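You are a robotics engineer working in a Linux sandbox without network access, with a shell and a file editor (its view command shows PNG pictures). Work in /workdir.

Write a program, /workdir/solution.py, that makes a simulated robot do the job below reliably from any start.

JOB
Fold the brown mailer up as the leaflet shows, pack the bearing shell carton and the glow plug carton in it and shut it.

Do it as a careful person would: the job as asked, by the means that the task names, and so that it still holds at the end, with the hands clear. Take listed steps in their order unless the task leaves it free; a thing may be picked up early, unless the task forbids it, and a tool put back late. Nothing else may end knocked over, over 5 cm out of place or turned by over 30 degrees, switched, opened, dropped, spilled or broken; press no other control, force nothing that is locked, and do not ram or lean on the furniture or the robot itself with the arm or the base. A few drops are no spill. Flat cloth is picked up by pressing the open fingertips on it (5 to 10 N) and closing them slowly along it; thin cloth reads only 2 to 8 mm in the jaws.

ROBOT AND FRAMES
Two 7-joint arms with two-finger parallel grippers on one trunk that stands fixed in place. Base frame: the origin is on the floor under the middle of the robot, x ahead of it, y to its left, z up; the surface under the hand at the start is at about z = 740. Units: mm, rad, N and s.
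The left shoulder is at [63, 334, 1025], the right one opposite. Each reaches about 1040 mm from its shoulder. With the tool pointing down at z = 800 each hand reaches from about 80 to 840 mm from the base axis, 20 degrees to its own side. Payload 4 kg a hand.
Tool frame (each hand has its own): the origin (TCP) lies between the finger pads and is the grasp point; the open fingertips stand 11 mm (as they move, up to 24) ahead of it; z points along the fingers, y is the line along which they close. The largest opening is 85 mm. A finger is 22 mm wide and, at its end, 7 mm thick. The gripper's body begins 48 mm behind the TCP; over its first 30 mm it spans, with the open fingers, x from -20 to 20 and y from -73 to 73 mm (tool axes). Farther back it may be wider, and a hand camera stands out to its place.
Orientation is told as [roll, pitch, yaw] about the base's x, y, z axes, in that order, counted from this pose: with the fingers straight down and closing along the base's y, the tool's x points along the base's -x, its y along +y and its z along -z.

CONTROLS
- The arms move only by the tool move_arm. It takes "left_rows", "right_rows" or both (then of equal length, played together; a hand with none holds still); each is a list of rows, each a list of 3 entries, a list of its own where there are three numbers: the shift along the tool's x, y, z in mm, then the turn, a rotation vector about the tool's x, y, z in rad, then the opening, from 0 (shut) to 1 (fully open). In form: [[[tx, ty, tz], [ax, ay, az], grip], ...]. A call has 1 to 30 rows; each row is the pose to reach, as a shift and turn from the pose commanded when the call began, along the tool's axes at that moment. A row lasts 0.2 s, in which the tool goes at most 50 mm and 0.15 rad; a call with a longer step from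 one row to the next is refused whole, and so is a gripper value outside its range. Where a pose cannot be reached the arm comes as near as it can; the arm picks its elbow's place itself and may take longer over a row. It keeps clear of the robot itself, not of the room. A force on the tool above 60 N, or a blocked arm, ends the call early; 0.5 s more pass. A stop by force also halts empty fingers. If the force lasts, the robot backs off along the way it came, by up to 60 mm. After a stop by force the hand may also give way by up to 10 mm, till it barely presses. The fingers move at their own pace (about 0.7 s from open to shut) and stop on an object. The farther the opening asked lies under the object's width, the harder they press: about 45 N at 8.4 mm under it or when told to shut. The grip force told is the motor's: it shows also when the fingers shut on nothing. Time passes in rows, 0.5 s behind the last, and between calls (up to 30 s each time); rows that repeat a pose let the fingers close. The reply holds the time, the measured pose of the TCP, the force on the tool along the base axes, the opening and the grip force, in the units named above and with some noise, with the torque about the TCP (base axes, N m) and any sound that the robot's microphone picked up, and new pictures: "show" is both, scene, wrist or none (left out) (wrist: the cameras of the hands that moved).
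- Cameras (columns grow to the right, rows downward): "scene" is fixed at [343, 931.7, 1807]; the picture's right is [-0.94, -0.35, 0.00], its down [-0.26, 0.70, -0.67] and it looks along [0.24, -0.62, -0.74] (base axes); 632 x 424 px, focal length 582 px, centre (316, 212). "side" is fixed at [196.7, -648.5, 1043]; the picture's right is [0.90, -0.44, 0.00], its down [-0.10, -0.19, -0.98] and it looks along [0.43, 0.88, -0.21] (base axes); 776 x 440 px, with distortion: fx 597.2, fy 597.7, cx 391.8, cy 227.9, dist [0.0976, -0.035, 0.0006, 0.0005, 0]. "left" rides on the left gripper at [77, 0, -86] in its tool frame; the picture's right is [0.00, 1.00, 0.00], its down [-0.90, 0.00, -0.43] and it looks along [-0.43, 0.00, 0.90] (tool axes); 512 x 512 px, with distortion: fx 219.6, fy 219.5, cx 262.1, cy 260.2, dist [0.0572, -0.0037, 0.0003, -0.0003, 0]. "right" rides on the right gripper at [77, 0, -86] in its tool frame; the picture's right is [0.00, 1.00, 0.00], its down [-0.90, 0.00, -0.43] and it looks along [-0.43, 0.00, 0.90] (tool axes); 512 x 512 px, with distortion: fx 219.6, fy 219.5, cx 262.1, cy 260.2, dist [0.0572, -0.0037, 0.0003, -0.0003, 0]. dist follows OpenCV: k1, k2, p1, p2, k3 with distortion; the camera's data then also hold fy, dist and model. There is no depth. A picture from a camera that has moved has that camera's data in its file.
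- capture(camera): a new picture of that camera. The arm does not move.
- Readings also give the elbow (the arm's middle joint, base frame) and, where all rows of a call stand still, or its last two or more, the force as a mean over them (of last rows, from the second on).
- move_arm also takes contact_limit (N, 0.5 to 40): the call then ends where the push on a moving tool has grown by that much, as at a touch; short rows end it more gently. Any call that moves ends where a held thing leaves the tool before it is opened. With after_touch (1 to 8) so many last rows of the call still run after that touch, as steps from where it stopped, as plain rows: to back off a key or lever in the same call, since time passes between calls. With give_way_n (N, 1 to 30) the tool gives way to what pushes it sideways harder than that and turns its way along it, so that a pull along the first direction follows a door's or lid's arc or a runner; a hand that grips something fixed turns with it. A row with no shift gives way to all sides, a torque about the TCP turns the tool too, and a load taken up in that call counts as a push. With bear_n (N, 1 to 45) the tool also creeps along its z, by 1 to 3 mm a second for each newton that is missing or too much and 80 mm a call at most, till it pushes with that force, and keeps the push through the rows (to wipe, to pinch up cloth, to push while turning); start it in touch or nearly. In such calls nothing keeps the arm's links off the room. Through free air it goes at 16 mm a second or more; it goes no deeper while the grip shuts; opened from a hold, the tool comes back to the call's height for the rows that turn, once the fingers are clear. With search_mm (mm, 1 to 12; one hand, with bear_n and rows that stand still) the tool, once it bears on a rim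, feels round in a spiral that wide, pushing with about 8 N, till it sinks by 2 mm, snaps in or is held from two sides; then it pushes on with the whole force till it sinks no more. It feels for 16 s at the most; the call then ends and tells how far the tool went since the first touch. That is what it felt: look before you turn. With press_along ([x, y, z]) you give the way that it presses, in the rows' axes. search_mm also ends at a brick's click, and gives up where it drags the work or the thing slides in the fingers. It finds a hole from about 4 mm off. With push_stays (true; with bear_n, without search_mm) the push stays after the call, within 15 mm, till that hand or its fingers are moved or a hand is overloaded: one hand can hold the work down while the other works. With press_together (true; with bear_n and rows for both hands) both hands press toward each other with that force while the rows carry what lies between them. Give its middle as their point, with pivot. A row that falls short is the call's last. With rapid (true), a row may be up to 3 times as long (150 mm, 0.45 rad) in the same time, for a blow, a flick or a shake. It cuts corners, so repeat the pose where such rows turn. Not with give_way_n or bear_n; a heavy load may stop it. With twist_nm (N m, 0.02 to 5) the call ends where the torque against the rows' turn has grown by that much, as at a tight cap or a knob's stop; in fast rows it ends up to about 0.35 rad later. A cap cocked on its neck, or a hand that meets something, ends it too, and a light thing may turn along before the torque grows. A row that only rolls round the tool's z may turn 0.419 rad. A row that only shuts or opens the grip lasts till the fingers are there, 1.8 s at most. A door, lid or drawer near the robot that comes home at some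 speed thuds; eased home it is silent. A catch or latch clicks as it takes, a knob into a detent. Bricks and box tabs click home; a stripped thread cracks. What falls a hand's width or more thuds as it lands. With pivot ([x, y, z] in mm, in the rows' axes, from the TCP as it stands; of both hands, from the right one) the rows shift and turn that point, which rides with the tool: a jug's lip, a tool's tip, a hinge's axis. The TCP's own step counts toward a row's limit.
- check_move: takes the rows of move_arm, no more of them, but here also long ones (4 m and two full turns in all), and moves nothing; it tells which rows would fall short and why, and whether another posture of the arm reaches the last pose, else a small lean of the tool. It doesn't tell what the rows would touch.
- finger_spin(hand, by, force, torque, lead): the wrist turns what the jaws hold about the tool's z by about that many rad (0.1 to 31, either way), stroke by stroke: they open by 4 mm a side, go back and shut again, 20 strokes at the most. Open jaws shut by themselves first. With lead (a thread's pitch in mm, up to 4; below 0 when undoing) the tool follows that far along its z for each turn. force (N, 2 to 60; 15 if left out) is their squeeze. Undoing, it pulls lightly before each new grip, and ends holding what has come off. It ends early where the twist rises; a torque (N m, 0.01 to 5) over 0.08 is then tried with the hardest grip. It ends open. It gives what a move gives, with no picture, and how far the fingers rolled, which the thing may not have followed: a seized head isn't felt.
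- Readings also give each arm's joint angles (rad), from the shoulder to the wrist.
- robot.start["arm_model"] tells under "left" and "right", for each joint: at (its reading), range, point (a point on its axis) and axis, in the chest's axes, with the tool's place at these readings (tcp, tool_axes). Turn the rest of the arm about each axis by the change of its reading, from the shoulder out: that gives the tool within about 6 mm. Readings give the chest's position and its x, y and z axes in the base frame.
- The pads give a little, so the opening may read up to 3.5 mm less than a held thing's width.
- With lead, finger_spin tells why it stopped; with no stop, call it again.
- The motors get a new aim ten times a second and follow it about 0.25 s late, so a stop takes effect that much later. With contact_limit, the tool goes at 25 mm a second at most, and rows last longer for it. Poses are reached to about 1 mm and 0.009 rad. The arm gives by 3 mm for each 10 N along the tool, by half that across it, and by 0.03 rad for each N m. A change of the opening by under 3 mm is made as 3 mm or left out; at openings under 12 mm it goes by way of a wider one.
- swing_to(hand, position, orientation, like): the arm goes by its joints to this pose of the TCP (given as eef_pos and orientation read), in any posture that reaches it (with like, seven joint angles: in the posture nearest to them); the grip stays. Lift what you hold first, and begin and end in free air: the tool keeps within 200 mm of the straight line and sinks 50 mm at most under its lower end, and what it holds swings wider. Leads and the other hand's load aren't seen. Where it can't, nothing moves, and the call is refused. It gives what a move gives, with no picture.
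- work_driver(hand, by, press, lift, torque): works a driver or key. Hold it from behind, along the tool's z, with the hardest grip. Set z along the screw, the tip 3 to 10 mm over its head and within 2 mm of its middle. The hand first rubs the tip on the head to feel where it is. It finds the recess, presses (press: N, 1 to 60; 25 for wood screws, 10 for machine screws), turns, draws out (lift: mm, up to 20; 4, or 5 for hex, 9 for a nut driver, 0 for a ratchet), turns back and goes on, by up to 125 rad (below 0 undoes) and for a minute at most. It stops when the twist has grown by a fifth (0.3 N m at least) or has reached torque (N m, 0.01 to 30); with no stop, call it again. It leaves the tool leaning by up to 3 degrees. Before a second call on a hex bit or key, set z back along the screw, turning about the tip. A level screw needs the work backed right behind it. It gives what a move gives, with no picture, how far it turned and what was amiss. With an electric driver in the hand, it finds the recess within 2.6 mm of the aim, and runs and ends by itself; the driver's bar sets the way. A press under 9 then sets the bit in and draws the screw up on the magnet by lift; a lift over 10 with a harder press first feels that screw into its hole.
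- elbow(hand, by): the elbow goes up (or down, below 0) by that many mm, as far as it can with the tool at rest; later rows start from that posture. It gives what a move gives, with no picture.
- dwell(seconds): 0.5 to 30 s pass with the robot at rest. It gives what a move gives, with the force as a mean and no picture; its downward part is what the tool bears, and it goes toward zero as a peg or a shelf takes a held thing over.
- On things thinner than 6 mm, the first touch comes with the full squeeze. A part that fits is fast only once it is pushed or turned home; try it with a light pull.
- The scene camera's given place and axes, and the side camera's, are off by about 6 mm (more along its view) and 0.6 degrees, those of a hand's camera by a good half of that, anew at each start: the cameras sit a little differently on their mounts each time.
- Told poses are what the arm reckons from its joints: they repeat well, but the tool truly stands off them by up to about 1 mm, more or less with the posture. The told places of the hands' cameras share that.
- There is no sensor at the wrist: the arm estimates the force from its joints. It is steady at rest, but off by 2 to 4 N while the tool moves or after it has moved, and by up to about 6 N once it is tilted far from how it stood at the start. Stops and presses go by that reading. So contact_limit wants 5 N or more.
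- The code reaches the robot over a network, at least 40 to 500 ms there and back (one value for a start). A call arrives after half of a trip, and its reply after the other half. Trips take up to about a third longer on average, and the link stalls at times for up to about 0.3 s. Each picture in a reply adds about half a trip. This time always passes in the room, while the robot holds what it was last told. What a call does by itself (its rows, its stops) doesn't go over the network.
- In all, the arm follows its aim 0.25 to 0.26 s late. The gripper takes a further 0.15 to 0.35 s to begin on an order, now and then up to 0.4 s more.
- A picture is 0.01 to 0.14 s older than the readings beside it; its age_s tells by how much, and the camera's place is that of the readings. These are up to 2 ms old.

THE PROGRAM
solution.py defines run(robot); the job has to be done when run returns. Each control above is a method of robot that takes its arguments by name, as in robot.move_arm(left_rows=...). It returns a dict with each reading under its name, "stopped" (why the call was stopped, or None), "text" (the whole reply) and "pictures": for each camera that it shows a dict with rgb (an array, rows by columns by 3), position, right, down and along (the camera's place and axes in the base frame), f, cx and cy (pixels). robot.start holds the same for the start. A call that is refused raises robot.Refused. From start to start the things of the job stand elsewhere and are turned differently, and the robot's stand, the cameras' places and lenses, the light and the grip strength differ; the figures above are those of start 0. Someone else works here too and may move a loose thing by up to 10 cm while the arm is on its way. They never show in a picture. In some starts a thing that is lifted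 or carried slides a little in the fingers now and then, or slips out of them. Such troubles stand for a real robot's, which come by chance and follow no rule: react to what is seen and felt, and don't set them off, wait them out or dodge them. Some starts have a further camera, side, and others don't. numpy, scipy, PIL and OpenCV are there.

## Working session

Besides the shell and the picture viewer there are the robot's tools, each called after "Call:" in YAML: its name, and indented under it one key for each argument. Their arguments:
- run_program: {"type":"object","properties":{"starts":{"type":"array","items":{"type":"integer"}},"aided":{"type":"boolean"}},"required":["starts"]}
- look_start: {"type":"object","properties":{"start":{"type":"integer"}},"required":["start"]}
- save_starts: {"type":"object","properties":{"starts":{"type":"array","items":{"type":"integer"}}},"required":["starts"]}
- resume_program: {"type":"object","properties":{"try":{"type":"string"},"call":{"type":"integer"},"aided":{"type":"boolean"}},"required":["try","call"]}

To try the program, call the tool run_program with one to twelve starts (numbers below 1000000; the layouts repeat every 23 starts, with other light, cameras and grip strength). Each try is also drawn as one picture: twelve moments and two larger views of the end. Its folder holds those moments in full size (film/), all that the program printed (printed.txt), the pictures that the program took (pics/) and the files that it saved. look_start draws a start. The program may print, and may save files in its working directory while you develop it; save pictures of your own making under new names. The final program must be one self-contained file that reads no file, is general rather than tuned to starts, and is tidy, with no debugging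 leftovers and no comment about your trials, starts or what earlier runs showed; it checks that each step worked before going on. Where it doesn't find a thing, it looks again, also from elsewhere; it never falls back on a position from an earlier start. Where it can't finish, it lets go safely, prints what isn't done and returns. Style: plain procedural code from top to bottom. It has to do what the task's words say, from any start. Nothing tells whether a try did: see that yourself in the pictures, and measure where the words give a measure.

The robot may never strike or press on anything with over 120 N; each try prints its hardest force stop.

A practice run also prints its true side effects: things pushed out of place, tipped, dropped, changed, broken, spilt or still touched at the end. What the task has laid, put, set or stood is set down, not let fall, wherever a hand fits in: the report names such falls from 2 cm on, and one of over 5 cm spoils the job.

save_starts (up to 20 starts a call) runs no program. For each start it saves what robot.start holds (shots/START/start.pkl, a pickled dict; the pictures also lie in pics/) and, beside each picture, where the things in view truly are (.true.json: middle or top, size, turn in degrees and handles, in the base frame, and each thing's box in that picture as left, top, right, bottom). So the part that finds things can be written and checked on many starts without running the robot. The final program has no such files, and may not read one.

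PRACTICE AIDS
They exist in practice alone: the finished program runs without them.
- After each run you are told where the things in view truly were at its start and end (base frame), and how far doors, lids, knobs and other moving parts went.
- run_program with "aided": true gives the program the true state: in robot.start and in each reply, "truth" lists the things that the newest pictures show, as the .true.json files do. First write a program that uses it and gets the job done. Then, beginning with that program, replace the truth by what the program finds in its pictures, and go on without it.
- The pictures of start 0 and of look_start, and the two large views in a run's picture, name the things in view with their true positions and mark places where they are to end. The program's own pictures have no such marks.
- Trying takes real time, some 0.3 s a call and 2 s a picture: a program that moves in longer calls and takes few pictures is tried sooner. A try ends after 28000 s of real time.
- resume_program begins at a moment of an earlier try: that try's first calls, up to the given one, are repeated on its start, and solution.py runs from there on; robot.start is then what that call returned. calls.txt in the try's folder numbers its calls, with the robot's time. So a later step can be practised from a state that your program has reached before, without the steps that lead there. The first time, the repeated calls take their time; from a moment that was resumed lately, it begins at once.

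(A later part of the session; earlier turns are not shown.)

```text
truly, at the start (base frame, mm): brown mailer middle [560.0, 118.0, 741.0], turned -93.0 degrees; bearing shell carton middle [449.0, -257.0, 750.0], turned -26.0 degrees; brown mailer inside top [564.0, 118.0, 743.0], turned -93.0 degrees; glow plug carton middle [500.0, 448.0, 751.0], turned 158.0 degrees; brown mailer right inner wall middle [550.0, -93.0, 741.0], turned to 0.0 degrees (shut 90.0, open 0.0); brown mailer right wall top middle [552.0, -57.0, 741.0], turned to 0.0 degrees (shut 90.0, open 0.0); brown mailer right outer wall middle [554.0, -19.0, 741.0], turned to 0.0 degrees (shut 90.0, open 0.0); brown mailer right front ear middle [457.0, -6.0, 741.0], turned to -0.0 degrees (shut 90.0, open 0.0); brown mailer right back ear middle [651.0, -15.0, 741.0], turned to 0.0 degrees (shut 90.0, open 0.0); brown mailer left front ear middle [470.0, 251.0, 741.0], turned to -0.0 degrees (shut 90.0, open 0.0); brown mailer left wall top middle [569.0, 293.0, 741.0], turned to 0.0 degrees (shut 90.0, open 0.0); brown mailer left inner wall middle [571.0, 329.0, 741.0], turned to 0.0 degrees (shut 90.0, open 0.0); brown mailer left outer wall middle [567.0, 255.0, 741.0], turned to 0.0 degrees (shut 90.0, open 0.0); brown mailer left back ear middle [663.0, 242.0, 741.0], turned to 0.0 degrees (shut 90.0, open 0.0); brown mailer right lid wing middle [750.0, -9.0, 741.0], turned to 0.0 degrees (shut 90.0, open 0.0); brown mailer front wall middle [463.0, 123.0, 741.0], turned to 0.0 degrees (shut 90.0, open 0.0)
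truly, at the end (base frame, mm): brown mailer middle [430.0, -26.0, 741.0], turned -104.0 degrees; bearing shell carton middle [429.0, -55.0, 753.0], turned -14.0 degrees; brown mailer inside top [434.0, -27.0, 743.0], turned -104.0 degrees; glow plug carton middle [447.0, 17.0, 754.0], turned 166.0 degrees; brown mailer right wall top middle [406.0, -123.0, 809.0], turned to 90.4 degrees (shut 90.0, open 0.0); brown mailer right lid wing middle [409.0, -113.0, 782.0], turned to 93.8 degrees (shut 90.0, open 0.0); brown mailer right outer wall middle [405.0, -126.0, 776.0], turned to 89.6 degrees (shut 90.0, open 0.0); brown mailer right back ear middle [439.0, -131.0, 774.0], turned to 89.6 degrees (shut 90.0, open 0.0); brown mailer right inner wall middle [407.0, -119.0, 776.0], turned to 89.0 degrees (shut 90.0, open 0.0); brown mailer lid middle [430.0, -26.0, 807.0], turned to 91.0 degrees (shut 90.0, open 0.0); brown mailer right front ear middle [371.0, -114.0, 775.0], turned to 89.6 degrees (shut 90.0, open 0.0); brown mailer left wall top middle [454.0, 71.0, 809.0], turned to 92.9 degrees (shut 90.0, open 0.0); brown mailer back wall middle [492.0, -41.0, 776.0], turned to 91.1 degrees (shut 90.0, open 0.0); brown mailer left front ear middle [420.0, 80.0, 775.0], turned to 89.6 degrees (shut 90.0, open 0.0); brown mailer left lid wing middle [452.0, 61.0, 782.0], turned to 94.7 degrees (shut 90.0, open 0.0); brown mailer left outer wall middle [455.0, 75.0, 776.0], turned to 89.6 degrees (shut 90.0, open 0.0)
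truly, parts that move: brown mailer right inner wall turns from 90 (shut) to 0 (open) degrees: 0 at the start, 0 to 120.8 on the way, 89 at the end; brown mailer right wall top turns from 90 (shut) to 0 (open) degrees: 0 at the start, 0 to 92.1 on the way, 90.4 at the end; brown mailer right outer wall turns from 90 (shut) to 0 (open) degrees: 0 at the start, -0.1 to 90.4 on the way, 89.6 at the end; brown mailer right front ear turns from 90 (shut) to 0 (open) degrees: -0 at the start, -27.9 to 141.3 on the way, 89.6 at the end; brown mailer right back ear turns from 90 (shut) to 0 (open) degrees: 0 at the start, -11.4 to 146.6 on the way, 89.6 at the end; brown mailer left front ear turns from 90 (shut) to 0 (open) degrees: -0 at the start, -27.9 to 140.8 on the way, 89.6 at the end; brown mailer left wall top turns from 90 (shut) to 0 (open) degrees: 0 at the start, 0 to 99.6 on the way, 92.9 at the end; brown mailer left inner wall turns from 90 (shut) to 0 (open) degrees: 0 at the start, 0 to 107.5 on the way, 86.5 at the end
The mailer is folded, packed and shut.

start 236: the program ran to its end; ended at 1303 s after 562 calls; force stops 0; side effects: none; picture: runs/061_start236/film.png
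truly, at the start (base frame, mm): brown mailer middle [501.0, 14.0, 741.0], turned -104.0 degrees; bearing shell carton middle [423.0, -357.0, 750.0], turned 4.0 degrees; brown mailer inside top [505.0, 13.0, 743.0], turned -104.0 degrees; glow plug carton middle [567.0, 432.0, 751.0], turned -157.0 degrees; brown mailer right wall top middle [458.0, -155.0, 741.0], turned to 0.0 degrees (shut 90.0, open 0.0); brown mailer right inner wall middle [448.0, -191.0, 741.0], turned to 0.0 degrees (shut 90.0, open 0.0); brown mailer left inner wall middle [554.0, 219.0, 741.0], turned to 0.0 degrees (shut 90.0, open 0.0); brown mailer right outer wall middle [467.0, -119.0, 741.0], turned to 0.0 degrees (shut 90.0, open 0.0); brown mailer left wall top middle [545.0, 184.0, 741.0], turned to 0.0 degrees (shut 90.0, open 0.0); brown mailer left front ear middle [440.0, 163.0, 741.0], turned to -0.0 degrees (shut 90.0, open 0.0); brown mailer right front ear middle [376.0, -86.0, 741.0], turned to -0.0 degrees (shut 90.0, open 0.0); brown mailer left outer wall middle [536.0, 147.0, 741.0], turned to 0.0 degrees (shut 90.0, open 0.0); brown mailer right back ear middle [563.0, -135.0, 741.0], turned to 0.0 degrees (shut 90.0, open 0.0); brown mailer left back ear middle [627.0, 115.0, 741.0], turned to 0.0 degrees (shut 90.0, open 0.0); brown mailer front wall middle [407.0, 39.0, 741.0], turned to 0.0 degrees (shut 90.0, open 0.0); brown mailer back wall middle [596.0, -10.0, 741.0], turned to -0.0 degrees (shut 90.0, open 0.0)
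truly, at the end (base frame, mm): brown mailer middle [421.0, -19.0, 741.0], turned -105.0 degrees; bearing shell carton middle [421.0, -48.0, 753.0], turned -16.0 degrees; brown mailer inside top [425.0, -20.0, 743.0], turned -105.0 degrees; glow plug carton middle [441.0, 25.0, 754.0], turned 166.0 degrees; brown mailer right wall top middle [395.0, -116.0, 810.0], turned to 90.2 degrees (shut 90.0, open 0.0); brown mailer right lid wing middle [398.0, -107.0, 782.0], turned to 93.5 degrees (shut 90.0, open 0.0); brown mailer right back ear middle [428.0, -125.0, 774.0], turned to 89.6 degrees (shut 90.0, open 0.0); brown mailer right outer wall middle [394.0, -119.0, 776.0], turned to 89.6 degrees (shut 90.0, open 0.0); brown mailer right inner wall middle [396.0, -112.0, 776.0], turned to 89.2 degrees (shut 90.0, open 0.0); brown mailer lid middle [422.0, -19.0, 808.0], turned to 90.4 degrees (shut 90.0, open 0.0); brown mailer left wall top middle [448.0, 77.0, 809.0], turned to 92.0 degrees (shut 90.0, open 0.0); brown mailer right front ear middle [361.0, -106.0, 775.0], turned to 89.6 degrees (shut 90.0, open 0.0); brown mailer back wall middle [483.0, -36.0, 776.0], turned to 91.1 degrees (shut 90.0, open 0.0); brown mailer left lid wing middle [445.0, 67.0, 782.0], turned to 94.8 degrees (shut 90.0, open 0.0); brown mailer left front ear middle [414.0, 87.0, 775.0], turned to 89.6 degrees (shut 90.0, open 0.0); brown mailer left outer wall middle [449.0, 80.0, 776.0], turned to 89.6 degrees (shut 90.0, open 0.0)
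truly, parts that move: brown mailer right wall top turns from 90 (shut) to 0 (open) degrees: 0 at the start, 0 to 92.2 on the way, 90.2 at the end; brown mailer right inner wall turns from 90 (shut) to 0 (open) degrees: 0 at the start, 0 to 121 on the way, 89.2 at the end; brown mailer left inner wall turns from 90 (shut) to 0 (open) degrees: 0 at the start, 0 to 107.5 on the way, 87.4 at the end; brown mailer right outer wall turns from 90 (shut) to 0 (open) degrees: 0 at the start, -0.3 to 90.4 on the way, 89.6 at the end; brown mailer left wall top turns from 90 (shut) to 0 (open) degrees: 0 at the start, 0 to 99.7 on the way, 92 at the end; brown mailer left front ear turns from 90 (shut) to 0 (open) degrees: -0 at the start, -35 to 145.7 on the way, 89.6 at the end; brown mailer right front ear turns from 90 (shut) to 0 (open) degrees: -0 at the start, -35 to 139.5 on the way, 89.6 at the end; brown mailer left outer wall turns from 90 (shut) to 0 (open) degrees: 0 at the start, -0.5 to 90.4 on the way, 89.6 at the end
Trouble: there is nothing under the fingers
The mailer is folded, packed and shut.

start 237: the program ran to its end; ended at 1395 s after 525 calls; force stops 0; side effects: none; picture: runs/061_start237/film.png
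truly, at the start (base frame, mm): brown mailer middle [537.0, 107.0, 741.0], turned -116.0 degrees; bearing shell carton middle [526.0, -247.0, 750.0], turned 153.0 degrees; brown mailer inside top [541.0, 105.0, 743.0], turned -116.0 degrees; glow plug carton middle [447.0, 359.0, 751.0], turned -69.0 degrees; brown mailer left front ear middle [506.0, 265.0, 741.0], turned to -0.0 degrees (shut 90.0, open 0.0); brown mailer left inner wall middle [629.0, 298.0, 741.0], turned to 0.0 degrees (shut 90.0, open 0.0); brown mailer left wall top middle [613.0, 264.0, 741.0], turned to 0.0 degrees (shut 90.0, open 0.0); brown mailer left outer wall middle [597.0, 231.0, 741.0], turned to 0.0 degrees (shut 90.0, open 0.0); brown mailer right inner wall middle [446.0, -84.0, 741.0], turned to 0.0 degrees (shut 90.0, open 0.0); brown mailer front wall middle [449.0, 149.0, 741.0], turned to 0.0 degrees (shut 90.0, open 0.0); brown mailer right back ear middle [569.0, -51.0, 741.0], turned to 0.0 degrees (shut 90.0, open 0.0); brown mailer right wall top middle [462.0, -51.0, 741.0], turned to 0.0 degrees (shut 90.0, open 0.0); brown mailer left back ear middle [680.0, 181.0, 741.0], turned to 0.0 degrees (shut 90.0, open 0.0); brown mailer right outer wall middle [478.0, -17.0, 741.0], turned to 0.0 degrees (shut 90.0, open 0.0); brown mailer right lid wing middle [663.0, -84.0, 741.0], turned to 0.0 degrees (shut 90.0, open 0.0); brown mailer back wall middle [626.0, 64.0, 741.0], turned to -0.0 degrees (shut 90.0, open 0.0)
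truly, at the end (base frame, mm): brown mailer middle [416.0, -32.0, 741.0], turned -104.0 degrees; bearing shell carton middle [413.0, -60.0, 753.0], turned 166.0 degrees; brown mailer inside top [420.0, -33.0, 743.0], turned -104.0 degrees; glow plug carton middle [433.0, 10.0, 754.0], turned -14.0 degrees; brown mailer right wall top middle [392.0, -129.0, 810.0], turned to 88.2 degrees (shut 90.0, open 0.0); brown mailer right lid wing middle [395.0, -120.0, 782.0], turned to 92.9 degrees (shut 90.0, open 0.0); brown mailer right back ear middle [426.0, -138.0, 774.0], turned to 89.6 degrees (shut 90.0, open 0.0); brown mailer lid middle [417.0, -32.0, 807.0], turned to 91.0 degrees (shut 90.0, open 0.0); brown mailer right outer wall middle [391.0, -133.0, 776.0], turned to 89.6 degrees (shut 90.0, open 0.0); brown mailer right inner wall middle [393.0, -126.0, 776.0], turned to 91.2 degrees (shut 90.0, open 0.0); brown mailer left wall top middle [441.0, 65.0, 809.0], turned to 92.5 degrees (shut 90.0, open 0.0); brown mailer right front ear middle [357.0, -121.0, 775.0], turned to 89.6 degrees (shut 90.0, open 0.0); brown mailer back wall middle [478.0, -48.0, 776.0], turned to 91.1 degrees (shut 90.0, open 0.0); brown mailer left lid wing middle [439.0, 56.0, 782.0], turned to 91.9 degrees (shut 90.0, open 0.0); brown mailer left front ear middle [406.0, 74.0, 775.0], turned to 89.6 degrees (shut 90.0, open 0.0); brown mailer left outer wall middle [441.0, 68.0, 776.0], turned to 89.6 degrees (shut 90.0, open 0.0)
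truly, parts that move: brown mailer left front ear turns from 90 (shut) to 0 (open) degrees: -0 at the start, -27.2 to 144.9 on the way, 89.6 at the end; brown mailer left inner wall turns from 90 (shut) to 0 (open) degrees: 0 at the start, 0 to 107.3 on the way, 86.9 at the end; brown mailer left wall top turns from 90 (shut) to 0 (open) degrees: 0 at the start, 0 to 99.7 on the way, 92.5 at the end; brown mailer left outer wall turns from 90 (shut) to 0 (open) degrees: 0 at the start, 0 to 90.4 on the way, 89.6 at the end; brown mailer right inner wall turns from 90 (shut) to 0 (open) degrees: 0 at the start, 0 to 121.5 on the way, 91.2 at the end; brown mailer front wall turns from 90 (shut) to 0 (open) degrees: 0 at the start, 0 to 146.3 on the way, 89.3 at the end; brown mailer right back ear turns from 90 (shut) to 0 (open) degrees: 0 at the start, -12 to 145.7 on the way, 89.6 at the end; brown mailer right wall top turns from 90 (shut) to 0 (open) degrees: 0 at the start, 0 to 89.9 on the way, 88.2 at the end
Trouble: the bearing shell carton is not square in the fingers
The mailer is folded, packed and shut.

start 242: the program ran to its end; ended at 1278 s after 537 calls; force stops 0; side effects: none; picture: runs/061_start242/film.png
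truly, at the start (base frame, mm): brown mailer middle [552.0, 163.0, 741.0], turned -111.0 degrees; bearing shell carton middle [506.0, -135.0, 750.0], turned -40.0 degrees; brown mailer inside top [556.0, 162.0, 743.0], turned -111.0 degrees; glow plug carton middle [487.0, 469.0, 751.0], turned 12.0 degrees; brown mailer right inner wall middle [478.0, -35.0, 741.0], turned to 0.0 degrees (shut 90.0, open 0.0); brown mailer right wall top middle [491.0, 0.0, 741.0], turned to 0.0 degrees (shut 90.0, open 0.0); brown mailer right outer wall middle [504.0, 35.0, 741.0], turned to 0.0 degrees (shut 90.0, open 0.0); brown mailer right front ear middle [416.0, 77.0, 741.0], turned to -0.0 degrees (shut 90.0, open 0.0); brown mailer left inner wall middle [627.0, 361.0, 741.0], turned to 0.0 degrees (shut 90.0, open 0.0); brown mailer right back ear middle [598.0, 9.0, 741.0], turned to 0.0 degrees (shut 90.0, open 0.0); brown mailer left front ear middle [507.0, 318.0, 741.0], turned to -0.0 degrees (shut 90.0, open 0.0); brown mailer left wall top middle [614.0, 327.0, 741.0], turned to 0.0 degrees (shut 90.0, open 0.0); brown mailer left outer wall middle [601.0, 292.0, 741.0], turned to 0.0 degrees (shut 90.0, open 0.0); brown mailer right lid wing middle [694.0, -15.0, 741.0], turned to 0.0 degrees (shut 90.0, open 0.0); brown mailer front wall middle [461.0, 198.0, 741.0], turned to 0.0 degrees (shut 90.0, open 0.0); brown mailer back wall middle [644.0, 129.0, 741.0], turned to -0.0 degrees (shut 90.0, open 0.0)
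truly, at the end (base frame, mm): brown mailer middle [420.0, -25.0, 741.0], turned -104.0 degrees; bearing shell carton middle [420.0, -55.0, 753.0], turned -13.0 degrees; brown mailer inside top [424.0, -26.0, 743.0], turned -104.0 degrees; glow plug carton middle [435.0, 18.0, 754.0], turned -13.0 degrees; brown mailer right wall top middle [396.0, -122.0, 809.0], turned to 90.4 degrees (shut 90.0, open 0.0); brown mailer right lid wing middle [399.0, -114.0, 782.0], turned to 91.7 degrees (shut 90.0, open 0.0); brown mailer right outer wall middle [396.0, -126.0, 776.0], turned to 89.6 degrees (shut 90.0, open 0.0); brown mailer right back ear middle [430.0, -131.0, 774.0], turned to 89.6 degrees (shut 90.0, open 0.0); brown mailer right inner wall middle [397.0, -119.0, 776.0], turned to 89.0 degrees (shut 90.0, open 0.0); brown mailer lid middle [421.0, -25.0, 807.0], turned to 91.2 degrees (shut 90.0, open 0.0); brown mailer left wall top middle [444.0, 72.0, 809.0], turned to 92.6 degrees (shut 90.0, open 0.0); brown mailer right front ear middle [362.0, -114.0, 774.0], turned to 89.6 degrees (shut 90.0, open 0.0); brown mailer back wall middle [482.0, -40.0, 776.0], turned to 90.9 degrees (shut 90.0, open 0.0); brown mailer left lid wing middle [442.0, 63.0, 782.0], turned to 93.7 degrees (shut 90.0, open 0.0); brown mailer left front ear middle [409.0, 81.0, 774.0], turned to 89.6 degrees (shut 90.0, open 0.0); brown mailer left outer wall middle [445.0, 76.0, 776.0], turned to 89.6 degrees (shut 90.0, open 0.0)
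truly, parts that move: brown mailer right inner wall turns from 90 (shut) to 0 (open) degrees: 0 at the start, 0 to 121.5 on the way, 89 at the end; brown mailer right wall top turns from 90 (shut) to 0 (open) degrees: 0 at the start, 0 to 92.3 on the way, 90.4 at the end; brown mailer right outer wall turns from 90 (shut) to 0 (open) degrees: 0 at the start, 0 to 90.4 on the way, 89.6 at the end; brown mailer right front ear turns from 90 (shut) to 0 (open) degrees: -0 at the start, -27.9 to 141 on the way, 89.6 at the end; brown mailer left inner wall turns from 90 (shut) to 0 (open) degrees: 0 at the start, 0 to 107.2 on the way, 86.8 at the end; brown mailer right back ear turns from 90 (shut) to 0 (open) degrees: 0 at the start, -12.4 to 146.8 on the way, 89.6 at the end; brown mailer left front ear turns from 90 (shut) to 0 (open) degrees: -0 at the start, -27.9 to 141 on the way, 89.6 at the end; brown mailer left wall top turns from 90 (shut) to 0 (open) degrees: 0 at the start, 0 to 99.7 on the way, 92.6 at the end
Trouble: the right hand was stopped on its way
Trouble: the left hand was stopped on its way
The mailer is folded, packed and shut.

start 243: the program ran to its end; ended at 1241 s after 503 calls; force stops 0; side effects: none; picture: runs/061_start243/film.png
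truly, at the start (base frame, mm): brown mailer middle [579.0, -84.0, 741.0], turned -17.0 degrees; bearing shell carton middle [516.0, -343.0, 750.0], turned 107.0 degrees; brown mailer inside top [580.0, -81.0, 743.0], turned -17.0 degrees; glow plug carton middle [469.0, 231.0, 751.0], turned 174.0 degrees; brown mailer front wall middle [551.0, -178.0, 741.0], turned to 0.0 degrees (shut 90.0, open 0.0); brown mailer left front ear middle [428.0, -140.0, 741.0], turned to -0.0 degrees (shut 90.0, open 0.0); brown mailer left back ear middle [484.0, 46.0, 741.0], turned to 0.0 degrees (shut 90.0, open 0.0); brown mailer left lid wing middle [523.0, 137.0, 741.0], turned to 0.0 degrees (shut 90.0, open 0.0); brown mailer left wall top middle [412.0, -34.0, 741.0], turned to 0.0 degrees (shut 90.0, open 0.0); brown mailer left inner wall middle [376.0, -23.0, 741.0], turned to 0.0 degrees (shut 90.0, open 0.0); brown mailer right front ear middle [674.0, -214.0, 741.0], turned to -0.0 degrees (shut 90.0, open 0.0); brown mailer left outer wall middle [447.0, -44.0, 741.0], turned to -0.0 degrees (shut 90.0, open 0.0); brown mailer lid middle [636.0, 102.0, 741.0], turned to -0.0 degrees (shut 90.0, open 0.0); brown mailer back wall middle [608.0, 10.0, 741.0], turned to -0.0 degrees (shut 90.0, open 0.0); brown mailer tuck flap middle [663.0, 190.0, 741.0], turned to -0.0 degrees (shut 90.0, open 0.0); brown mailer right outer wall middle [711.0, -124.0, 741.0], turned to 0.0 degrees (shut 90.0, open 0.0)
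truly, at the end (base frame, mm): brown mailer middle [432.0, -24.0, 741.0], turned -104.0 degrees; bearing shell carton middle [428.0, -53.0, 753.0], turned 166.0 degrees; brown mailer inside top [436.0, -25.0, 743.0], turned -104.0 degrees; glow plug carton middle [448.0, 21.0, 754.0], turned 167.0 degrees; brown mailer right wall top middle [408.0, -122.0, 810.0], turned to 89.8 degrees (shut 90.0, open 0.0); brown mailer right lid wing middle [411.0, -112.0, 782.0], turned to 93.9 degrees (shut 90.0, open 0.0); brown mailer right outer wall middle [407.0, -125.0, 776.0], turned to 89.6 degrees (shut 90.0, open 0.0); brown mailer right back ear middle [442.0, -130.0, 774.0], turned to 89.6 degrees (shut 90.0, open 0.0); brown mailer right inner wall middle [409.0, -118.0, 776.0], turned to 89.6 degrees (shut 90.0, open 0.0); brown mailer lid middle [433.0, -25.0, 807.0], turned to 91.1 degrees (shut 90.0, open 0.0); brown mailer right front ear middle [374.0, -113.0, 775.0], turned to 89.6 degrees (shut 90.0, open 0.0); brown mailer left wall top middle [456.0, 73.0, 809.0], turned to 92.4 degrees (shut 90.0, open 0.0); brown mailer back wall middle [494.0, -40.0, 776.0], turned to 91.0 degrees (shut 90.0, open 0.0); brown mailer left lid wing middle [454.0, 62.0, 782.0], turned to 97.3 degrees (shut 90.0, open 0.0); brown mailer left front ear middle [422.0, 81.0, 775.0], turned to 89.6 degrees (shut 90.0, open 0.0); brown mailer left outer wall middle [457.0, 76.0, 776.0], turned to 89.6 degrees (shut 90.0, open 0.0)
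truly, parts that move: brown mailer front wall turns from 90 (shut) to 0 (open) degrees: 0 at the start, 0 to 146.9 on the way, 89.3 at the end; brown mailer left front ear turns from 90 (shut) to 0 (open) degrees: -0 at the start, -27.9 to 140.9 on the way, 89.6 at the end; brown mailer left back ear turns from 90 (shut) to 0 (open) degrees: 0 at the start, -24.8 to 144.8 on the way, 89.6 at the end; brown mailer left lid wing turns from 90 (shut) to 0 (open) degrees: 0 at the start, -20.6 to 164.8 on the way, 97.3 at the end; brown mailer left wall top turns from 90 (shut) to 0 (open) degrees: 0 at the start, 0 to 99.8 on the way, 92.4 at the end; brown mailer left inner wall turns from 90 (shut) to 0 (open) degrees: 0 at the start, 0 to 107.5 on the way, 87 at the end; brown mailer right front ear turns from 90 (shut) to 0 (open) degrees: -0 at the start, -27.9 to 140.3 on the way, 89.6 at the end; brown mailer left outer wall turns from 90 (shut) to 0 (open) degrees: -0 at the start, -0 to 90.4 on the way, 89.6 at the end
The mailer is folded, packed and shut.

start 244: the program ran to its end; ended at 1199 s after 501 calls; force stops 0; side effects: none; picture: runs/061_start244/film.png
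truly, at the start (base frame, mm): brown mailer middle [458.0, 59.0, 741.0], turned -81.0 degrees; bearing shell carton middle [620.0, -166.0, 750.0], turned -162.0 degrees; brown mailer inside top [462.0, 60.0, 743.0], turned -81.0 degrees; glow plug carton middle [434.0, 416.0, 751.0], turned 26.0 degrees; brown mailer right outer wall middle [479.0, -77.0, 741.0], turned to 0.0 degrees (shut 90.0, open 0.0); brown mailer right wall top middle [484.0, -114.0, 741.0], turned to 0.0 degrees (shut 90.0, open 0.0); brown mailer right front ear middle [382.0, -83.0, 741.0], turned to -0.0 degrees (shut 90.0, open 0.0); brown mailer right inner wall middle [490.0, -150.0, 741.0], turned to 0.0 degrees (shut 90.0, open 0.0); brown mailer left inner wall middle [427.0, 268.0, 741.0], turned to 0.0 degrees (shut 90.0, open 0.0); brown mailer right back ear middle [573.0, -54.0, 741.0], turned to 0.0 degrees (shut 90.0, open 0.0); brown mailer left wall top middle [432.0, 232.0, 741.0], turned to 0.0 degrees (shut 90.0, open 0.0); brown mailer left back ear middle [535.0, 201.0, 741.0], turned to 0.0 degrees (shut 90.0, open 0.0); brown mailer front wall middle [362.0, 45.0, 741.0], turned to 0.0 degrees (shut 90.0, open 0.0); brown mailer left outer wall middle [438.0, 195.0, 741.0], turned to 0.0 degrees (shut 90.0, open 0.0); brown mailer back wall middle [556.0, 74.0, 741.0], turned to -0.0 degrees (shut 90.0, open 0.0); brown mailer left lid wing middle [634.0, 204.0, 741.0], turned to 0.0 degrees (shut 90.0, open 0.0)
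truly, at the end (base frame, mm): brown mailer middle [415.0, -28.0, 741.0], turned -104.0 degrees; bearing shell carton middle [416.0, -55.0, 753.0], turned 166.0 degrees; brown mailer inside top [419.0, -29.0, 743.0], turned -104.0 degrees; glow plug carton middle [433.0, 17.0, 754.0], turned -13.0 degrees; brown mailer right wall top middle [390.0, -125.0, 809.0], turned to 90.8 degrees (shut 90.0, open 0.0); brown mailer right lid wing middle [393.0, -115.0, 782.0], turned to 94.9 degrees (shut 90.0, open 0.0); brown mailer right back ear middle [424.0, -133.0, 774.0], turned to 89.6 degrees (shut 90.0, open 0.0); brown mailer right outer wall middle [390.0, -128.0, 776.0], turned to 89.6 degrees (shut 90.0, open 0.0); brown mailer lid middle [415.0, -28.0, 807.0], turned to 91.1 degrees (shut 90.0, open 0.0); brown mailer right inner wall middle [391.0, -121.0, 776.0], turned to 88.6 degrees (shut 90.0, open 0.0); brown mailer left wall top middle [439.0, 70.0, 809.0], turned to 92.6 degrees (shut 90.0, open 0.0); brown mailer right front ear middle [356.0, -116.0, 775.0], turned to 89.6 degrees (shut 90.0, open 0.0); brown mailer back wall middle [476.0, -43.0, 776.0], turned to 90.9 degrees (shut 90.0, open 0.0); brown mailer left lid wing middle [437.0, 60.0, 782.0], turned to 94.1 degrees (shut 90.0, open 0.0); brown mailer left front ear middle [405.0, 78.0, 775.0], turned to 89.6 degrees (shut 90.0, open 0.0); brown mailer left outer wall middle [440.0, 73.0, 776.0], turned to 89.6 degrees (shut 90.0, open 0.0)
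truly, parts that move: brown mailer right outer wall turns from 90 (shut) to 0 (open) degrees: 0 at the start, 0 to 90.4 on the way, 89.6 at the end; brown mailer right wall top turns from 90 (shut) to 0 (open) degrees: 0 at the start, 0 to 92.8 on the way, 90.8 at the end; brown mailer right front ear turns from 90 (shut) to 0 (open) degrees: -0 at the start, -27.9 to 142.2 on the way, 89.6 at the end; brown mailer right inner wall turns from 90 (shut) to 0 (open) degrees: 0 at the start, 0 to 121.2 on the way, 88.6 at the end; brown mailer left inner wall turns from 90 (shut) to 0 (open) degrees: 0 at the start, 0 to 107.1 on the way, 86.8 at the end; brown mailer right back ear turns from 90 (shut) to 0 (open) degrees: 0 at the start, -11.9 to 147.4 on the way, 89.6 at the end; brown mailer left wall top turns from 90 (shut) to 0 (open) degrees: 0 at the start, 0 to 99.5 on the way, 92.6 at the end; brown mailer left back ear turns from 90 (shut) to 0 (open) degrees: 0 at the start, -28.1 to 148.3 on the way, 89.6 at the end
The mailer is folded, packed and shut.

start 248: the program ran to its end; ended at 1345 s after 501 calls; force stops 0; side effects: none; picture: runs/061_start248/film.png
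truly, at the start (base frame, mm): brown mailer middle [610.0, 66.0, 741.0], turned -104.0 degrees; bearing shell carton middle [649.0, -337.0, 750.0], turned 25.0 degrees; brown mailer inside top [614.0, 65.0, 743.0], turned -104.0 degrees; glow plug carton middle [542.0, 367.0, 751.0], turned 15.0 degrees; brown mailer right inner wall middle [560.0, -139.0, 741.0], turned to 0.0 degrees (shut 90.0, open 0.0); brown mailer right wall top middle [569.0, -104.0, 741.0], turned to 0.0 degrees (shut 90.0, open 0.0); brown mailer right outer wall middle [578.0, -67.0, 741.0], turned to 0.0 degrees (shut 90.0, open 0.0); brown mailer right front ear middle [486.0, -36.0, 741.0], turned to -0.0 degrees (shut 90.0, open 0.0); brown mailer right back ear middle [674.0, -82.0, 741.0], turned to 0.0 degrees (shut 90.0, open 0.0); brown mailer left front ear middle [547.0, 214.0, 741.0], turned to -0.0 degrees (shut 90.0, open 0.0); brown mailer front wall middle [515.0, 89.0, 741.0], turned to 0.0 degrees (shut 90.0, open 0.0); brown mailer left inner wall middle [660.0, 272.0, 741.0], turned to 0.0 degrees (shut 90.0, open 0.0); brown mailer left wall top middle [652.0, 236.0, 741.0], turned to 0.0 degrees (shut 90.0, open 0.0); brown mailer right lid wing middle [772.0, -94.0, 741.0], turned to 0.0 degrees (shut 90.0, open 0.0); brown mailer left outer wall middle [643.0, 200.0, 741.0], turned to 0.0 degrees (shut 90.0, open 0.0); brown mailer back wall middle [706.0, 43.0, 741.0], turned to -0.0 degrees (shut 90.0, open 0.0)
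truly, at the end (base frame, mm): brown mailer middle [514.0, -24.0, 741.0], turned -104.0 degrees; bearing shell carton middle [513.0, -54.0, 753.0], turned -14.0 degrees; brown mailer inside top [518.0, -24.0, 743.0], turned -104.0 degrees; glow plug carton middle [530.0, 18.0, 754.0], turned -14.0 degrees; brown mailer right wall top middle [490.0, -121.0, 810.0], turned to 86.6 degrees (shut 90.0, open 0.0); brown mailer right lid wing middle [493.0, -112.0, 782.0], turned to 92.0 degrees (shut 90.0, open 0.0); brown mailer right front ear middle [456.0, -112.0, 775.0], turned to 89.6 degrees (shut 90.0, open 0.0); brown mailer right outer wall middle [489.0, -124.0, 776.0], turned to 89.6 degrees (shut 90.0, open 0.0); brown mailer right inner wall middle [491.0, -117.0, 776.0], turned to 92.7 degrees (shut 90.0, open 0.0); brown mailer right back ear middle [524.0, -129.0, 774.0], turned to 89.6 degrees (shut 90.0, open 0.0); brown mailer lid middle [515.0, -24.0, 807.0], turned to 91.1 degrees (shut 90.0, open 0.0); brown mailer left wall top middle [538.0, 74.0, 809.0], turned to 92.4 degrees (shut 90.0, open 0.0); brown mailer front wall middle [452.0, -8.0, 775.0], turned to 89.4 degrees (shut 90.0, open 0.0); brown mailer tuck flap middle [455.0, -9.0, 774.0], turned to 88.5 degrees (shut 90.0, open 0.0); brown mailer left front ear middle [504.0, 82.0, 775.0], turned to 89.6 degrees (shut 90.0, open 0.0); brown mailer back wall middle [576.0, -39.0, 776.0], turned to 91.0 degrees (shut 90.0, open 0.0)
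truly, parts that move: brown mailer right inner wall turns from 90 (shut) to 0 (open) degrees: 0 at the start, 0 to 121.6 on the way, 92.7 at the end; brown mailer right wall top turns from 90 (shut) to 0 (open) degrees: 0 at the start, 0 to 88.2 on the way, 86.6 at the end; brown mailer right outer wall turns from 90 (shut) to 0 (open) degrees: 0 at the start, 0 to 90.4 on the way, 89.6 at the end; brown mailer right front ear turns from 90 (shut) to 0 (open) degrees: -0 at the start, -27.9 to 139.2 on the way, 89.6 at the end; brown mailer right back ear turns from 90 (shut) to 0 (open) degrees: 0 at the start, -10.9 to 146.3 on the way, 89.6 at the end; brown mailer left front ear turns from 90 (shut) to 0 (open) degrees: -0 at the start, -27.9 to 143.8 on the way, 89.6 at the end; brown mailer front wall turns from 90 (shut) to 0 (open) degrees: 0 at the start, 0 to 147 on the way, 89.4 at the end; brown mailer left inner wall turns from 90 (shut) to 0 (open) degrees: 0 at the start, 0 to 107.8 on the way, 87 at the end
The mailer is folded, packed and shut.
```

View /workdir/runs/061_start230/film.png

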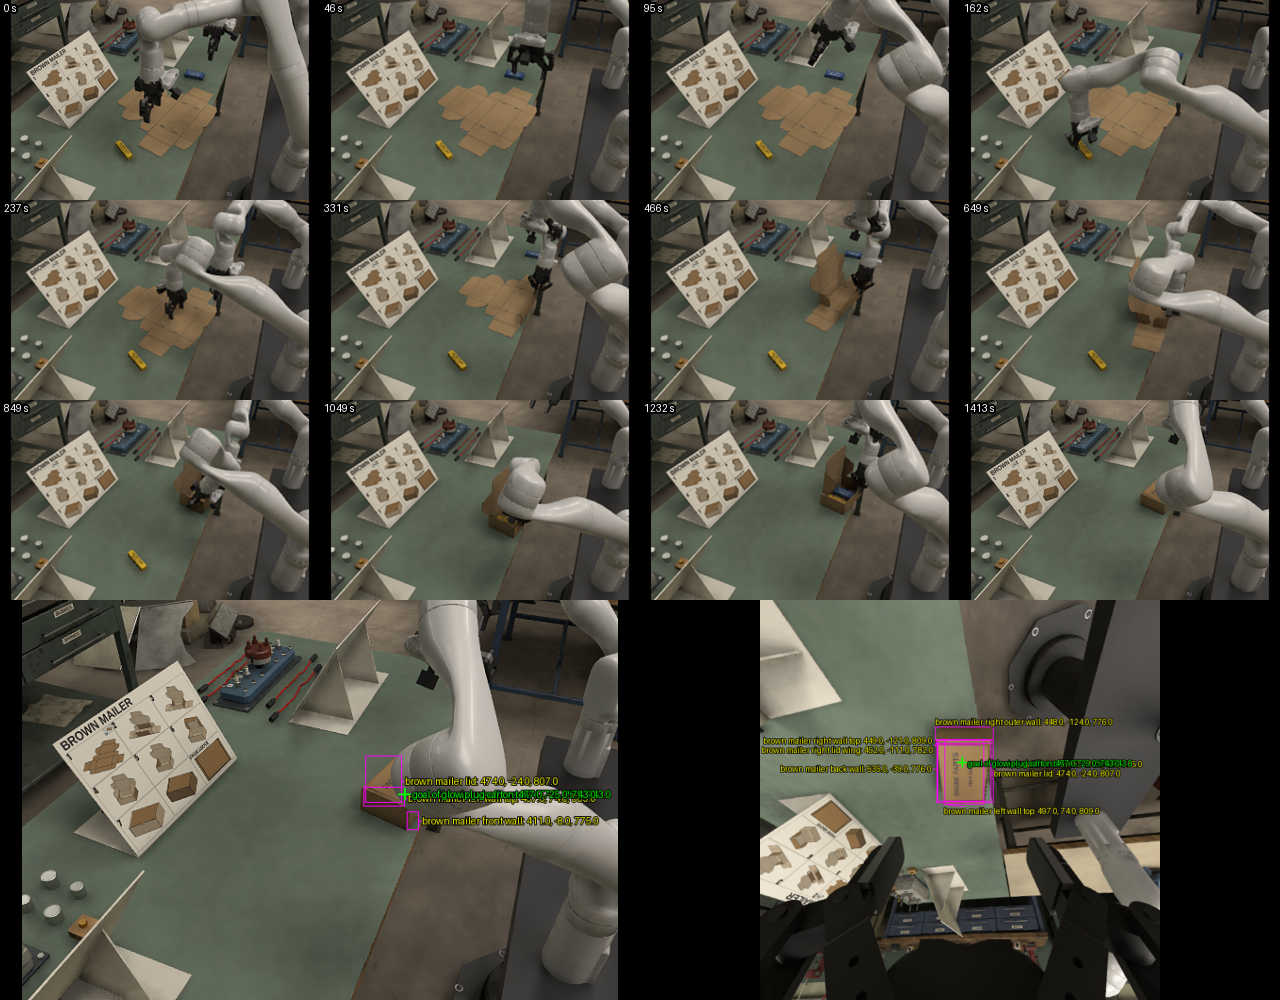

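```bash
cd /workdir; cp solution.py dev/old/solution_061.py; ls runs/061_start230 runs/061_start230/film; head -30 runs/061_start230/calls.txt | cut -c1-250; cat runs/061_start230/printed.txt
```

```text
runs/061_start230:
calls.txt
film
film.png
pics
printed.txt
solution.py

runs/061_start230/film:
00_0s.png
01_46s.png
02_95s.png
03_162s.png
04_237s.png
05_331s.png
06_466s.png
07_649s.png
08_849s.png
09_1049s.png
10_1232s.png
11_1413s.png
1 6.9 s swing_to
2 8.8 s move_arm
3 10.3 s dwell
4 10.7 s capture
5 12.8 s move_arm
6 26.4 s swing_to
7 28.1 s move_arm
8 29.6 s dwell
9 30.0 s capture
10 32.2 s move_arm
11 34.8 s swing_to
12 37.1 s move_arm
13 39.0 s move_arm
14 42.5 s move_arm
15 43.9 s move_arm
16 46.1 s move_arm
17 48.4 s move_arm
18 52.0 s swing_to
19 54.4 s move_arm
20 55.8 s dwell
21 56.2 s capture
22 58.8 s move_arm
23 69.8 s swing_to
24 71.5 s move_arm
25 73.0 s dwell
26 73.5 s capture
27 75.5 s move_arm
28 77.9 s swing_to
29 80.1 s move_arm
30 81.5 s dwell
Trouble: the left hand was stopped on its way
The mailer is folded, packed and shut.
```

```bash
cd /workdir && grep -v -E "^[0-9]+ [0-9.]+ s (move_arm|swing_to|dwell|capture)$" runs/061_start2*/calls.txt | cut -c1-260 | head -60; ls runs/061_start230/pics | head -100 | tr '\n' ' '
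```

```text
000_left.json 000_left.png 000_right.json 000_right.png 000_scene.json 000_scene.png 000_side.json 000_side.png 005_left.json 005_left.png 012_right.json 012_right.png 028_left.json 028_left.png 035_left.json 035_left.png 042_right.json 042_right.png 048_right.json 048_right.png 057_right.json 057_right.png 070_right.json 070_right.png 079_left.json 079_left.png 096_right.json 096_right.png 102_left.json 102_left.png 118_right.json 118_right.png 142_right.json 142_right.png 149_right.json 149_right.png 158_left.json 158_left.png 184_left.json 184_left.png 191_left.json 191_left.png 207_left.json 207_left.png 222_left.json 222_left.png 232_left.json 232_left.png 239_left.json 239_left.png 247_right.json 247_right.png 262_right.json 262_right.png 269_right.json 269_right.png 284_right.json 284_right.png 311_right.json 311_right.png 321_right.json 321_right.png 327_right.json 327_right.png 335_left.json 335_left.png 362_left.json 362_left.png 368_left.json 368_left.png 378_right.json 378_right.png 384_right.json 384_right.png 396_right.json 396_right.png 403_right.json 403_right.png 410_left.json 410_left.png 422_left.json 422_left.png 429_left.json 429_left.png 436_left.json 436_left.png 445_right.json 445_right.png 462_right.json 462_right.png 471_right.json 471_right.png 477_right.json 477_right.png 486_left.json 486_left.png 503_left.json 503_left.png 521_left.json 521_left.png 
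```

```bash
cd /workdir && python - <<'E'
from PIL import Image, ImageDraw
import glob
ims=[]
for d in sorted(glob.glob('runs/061_start*')):
    im=Image.open(d+'/film.png').convert('RGB')
    a=im.crop((640,600,1280,1000)).crop((120,0,520,400))
    ImageDraw.Draw(a).text((5,5),d[-3:],fill=(255,255,0))
    ims.append(a)
W=Image.new('RGB',(1600,1200))
for i,a in enumerate(ims): W.paste(a,((i%4)*400,(i//4)*400))
W.save('/tmp/ends061.png')
E
```

```text
(no output)
```

View /tmp/ends061.png

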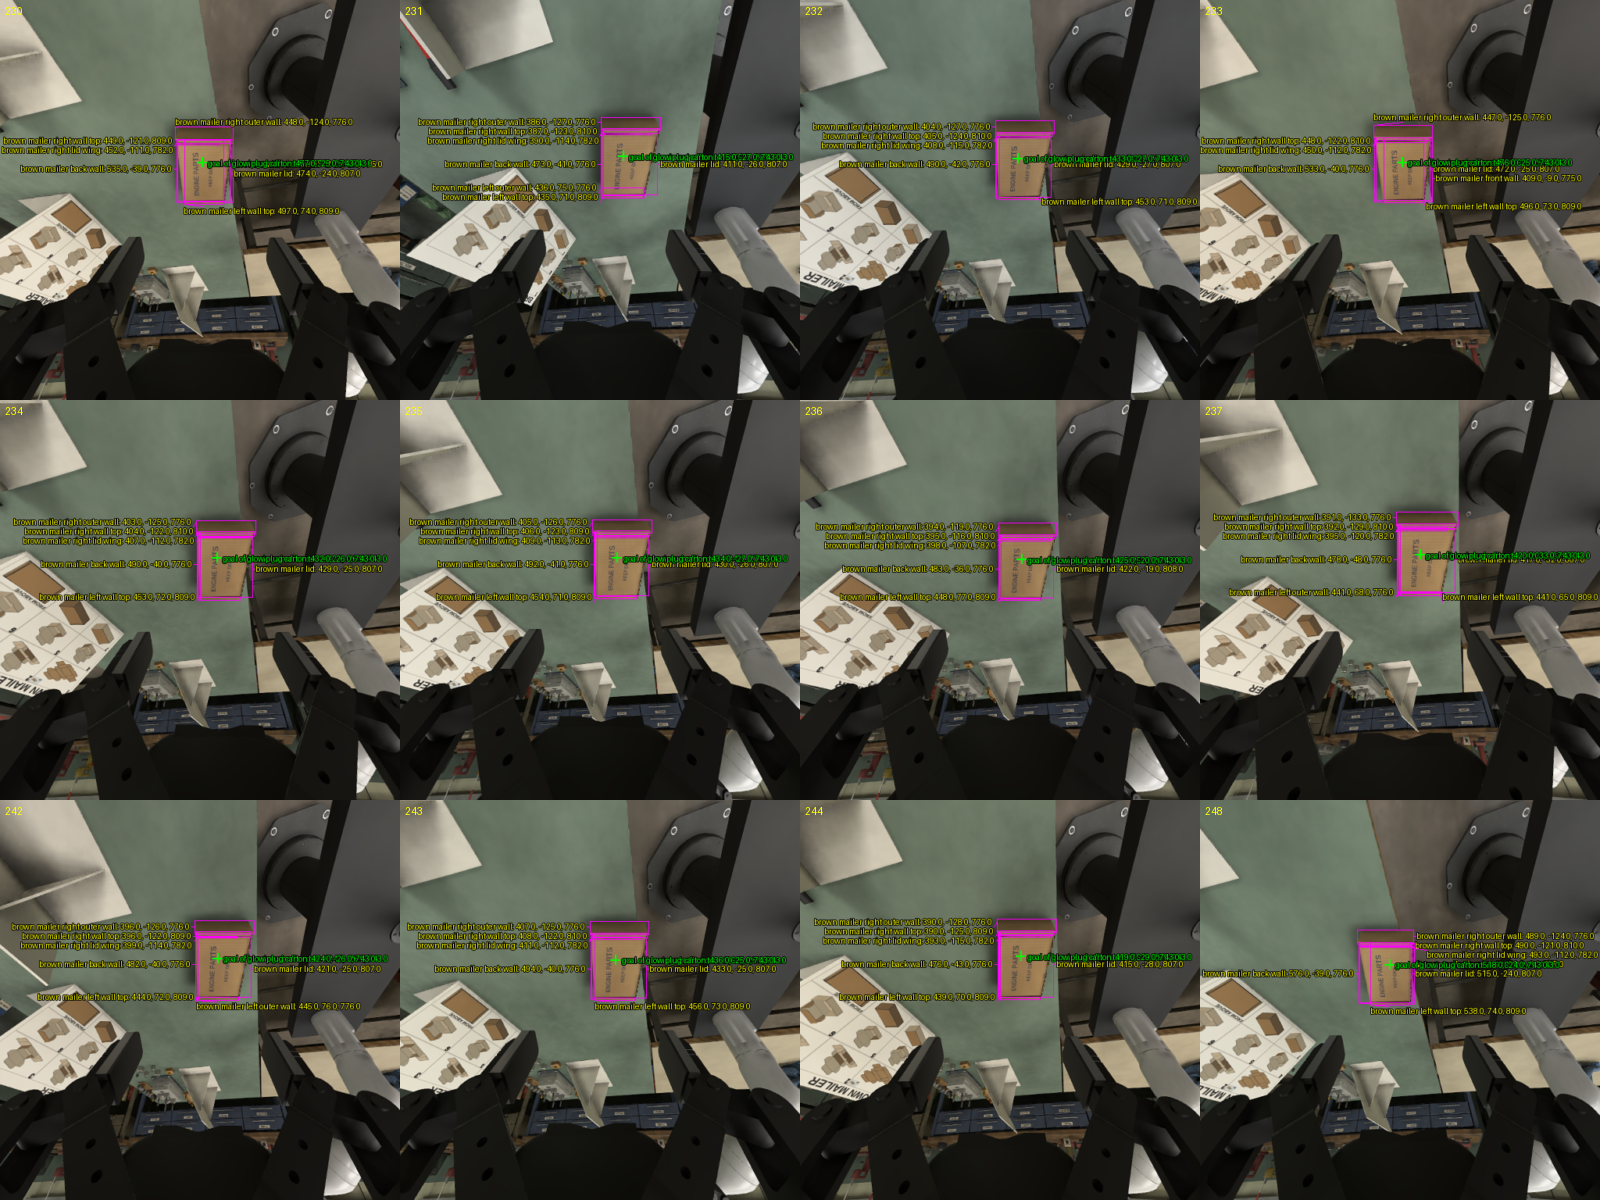

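```bash
cd /workdir && for s in 230 232 236 237 242 231; do echo "== $s"; ls runs/061_start$s/pics | grep png | sed 's/.png//' | tr '\n' ' '; echo; done; sed -n 68,104p runs/061_start230/calls.txt | tr '\n' ';'; echo; cat runs/061_start230/pics/079_left.json | head -c 600
```

```text
== 230
000_left 000_right 000_scene 000_side 005_left 012_right 028_left 035_left 042_right 048_right 057_right 070_right 079_left 096_right 102_left 118_right 142_right 149_right 158_left 184_left 191_left 207_left 222_left 232_left 239_left 247_right 262_right 269_right 284_right 311_right 321_right 327_right 335_left 362_left 368_left 378_right 384_right 396_right 403_right 410_left 422_left 429_left 436_left 445_right 462_right 471_right 477_right 486_left 503_left 521_left 530_right 536_right 544_left 564_left 
== 232
000_left 000_right 000_scene 000_side 005_left 011_right 027_left 033_left 040_right 046_right 054_right 068_right 076_left 089_left 107_left 132_right 139_right 148_left 174_left 181_left 197_left 212_left 222_left 229_left 237_right 252_right 259_right 274_right 301_right 311_right 317_right 325_left 353_left 359_left 368_right 375_right 386_right 393_right 401_left 413_right 420_left 427_left 438_left 445_left 453_left 461_right 478_right 488_right 494_right 502_left 519_left 537_left 546_right 552_right 561_left 581_left 
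== 236
000_left 000_right 000_scene 000_side 005_left 011_right 027_left 033_left 040_right 046_right 054_right 068_right 076_left 089_left 106_right 131_right 138_right 147_left 173_left 179_left 195_left 211_left 220_left 227_left 235_right 242_right 257_right 263_right 278_right 305_right 315_right 321_right 329_left 356_left 363_left 372_right 378_right 390_right 397_right 404_left 416_left 423_left 430_left 439_right 456_right 465_right 471_right 480_left 486_left 503_left 521_left 530_right 536_right 544_left 564_left 570_right 581_right 587_right 595_left 616_left 
== 237
000_left 000_right 000_scene 000_side 005_left 012_right 029_left 035_left 042_right 048_right 056_right 072_right 078_right 085_right 098_right 106_left 119_left 136_left 160_right 167_right 176_left 201_left 208_left 224_left 239_left 249_left 255_left 264_right 279_right 285_right 300_right 327_right 337_right 343_right 351_left 378_left 384_left 394_right 400_right 411_right 419_right 426_left 437_left 445_left 452_left 460_right 477_right 487_right 493_right 501_left 518_left 536_left 545_right 552_right 560_left 581_left 
== 242
000_left 000_right 000_scene 000_side 005_left 011_right 027_left 034_left 040_right 047_right 056_right 069_right 086_right 111_right 118_right 127_left 154_left 160_left 177_left 192_left 202_left 209_left 217_right 233_right 239_right 254_right 282_right 291_right 297_right 306_left 333_left 339_left 349_right 355_right 372_right 377_right 383_right 395_right 402_right 409_left 428_right 433_left 439_left 451_left 458_left 465_left 474_right 491_right 500_right 506_right 515_left 531_left 549_left 559_right 565_right 573_left 593_left 
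== 231
000_left 000_right 000_scene 000_side 005_left 012_right 028_left 034_left 040_right 047_right 055_right 068_right 086_left 111_left 118_right 127_left 154_left 160_left 176_left 192_left 201_left 208_left 216_right 231_right 238_right 253_right 280_right 290_right 296_right 305_left 332_left 338_left 347_right 354_right 365_right 372_right 380_left 391_left 398_left 406_left 414_right 431_right 440_right 447_right 455_left 472_left 490_left 499_right 505_right 514_left 535_left 
68 176.3 s move_arm;69 178.4 s move_arm;70 181.5 s move_arm;71 185.1 s swing_to;72 187.2 s move_arm;73 188.7 s dwell;74 189.2 s capture;75 192.1 s move_arm;76 198.7 s swing_to;77 201.0 s move_arm;78 202.6 s dwell;79 203.0 s capture;80 205.5 s move_arm;81 212.4 s swing_to;82 215.3 s move_arm;83 217.0 s move_arm;84 218.3 s move_arm;85 220.1 s move_arm;86 222.5 s move_arm;87 224.4 s move_arm;88 226.3 s move_arm;89 230.9 s swing_to;90 235.1 s move_arm;91 236.6 s dwell;92 237.0 s capture;93 240.5 s move_arm;94 242.2 s move_arm;95 244.8 s move_arm;96 246.5 s move_arm;97 249.0 s move_arm;98 250.5 s move_arm;99 252.0 s move_arm;100 253.6 s move_arm;101 255.2 s move_arm;102 259.5 s move_arm;103 266.4 s dwell;104 269.8 s move_arm;
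{"position": [610.0, 469.4, 924.6], "right": [0.5133, 0.8582, 0.0045], "down": [0.7724, -0.4642, 0.4334], "along": [0.3741, -0.2191, -0.9012], "f": 219.6, "cx": 262.1, "cy": 260.2, "fy": 219.5, "dist": [0.0572, -0.0037, 0.0003, -0.0003, 0], "model": "radial", "age_s": 0.049}
```

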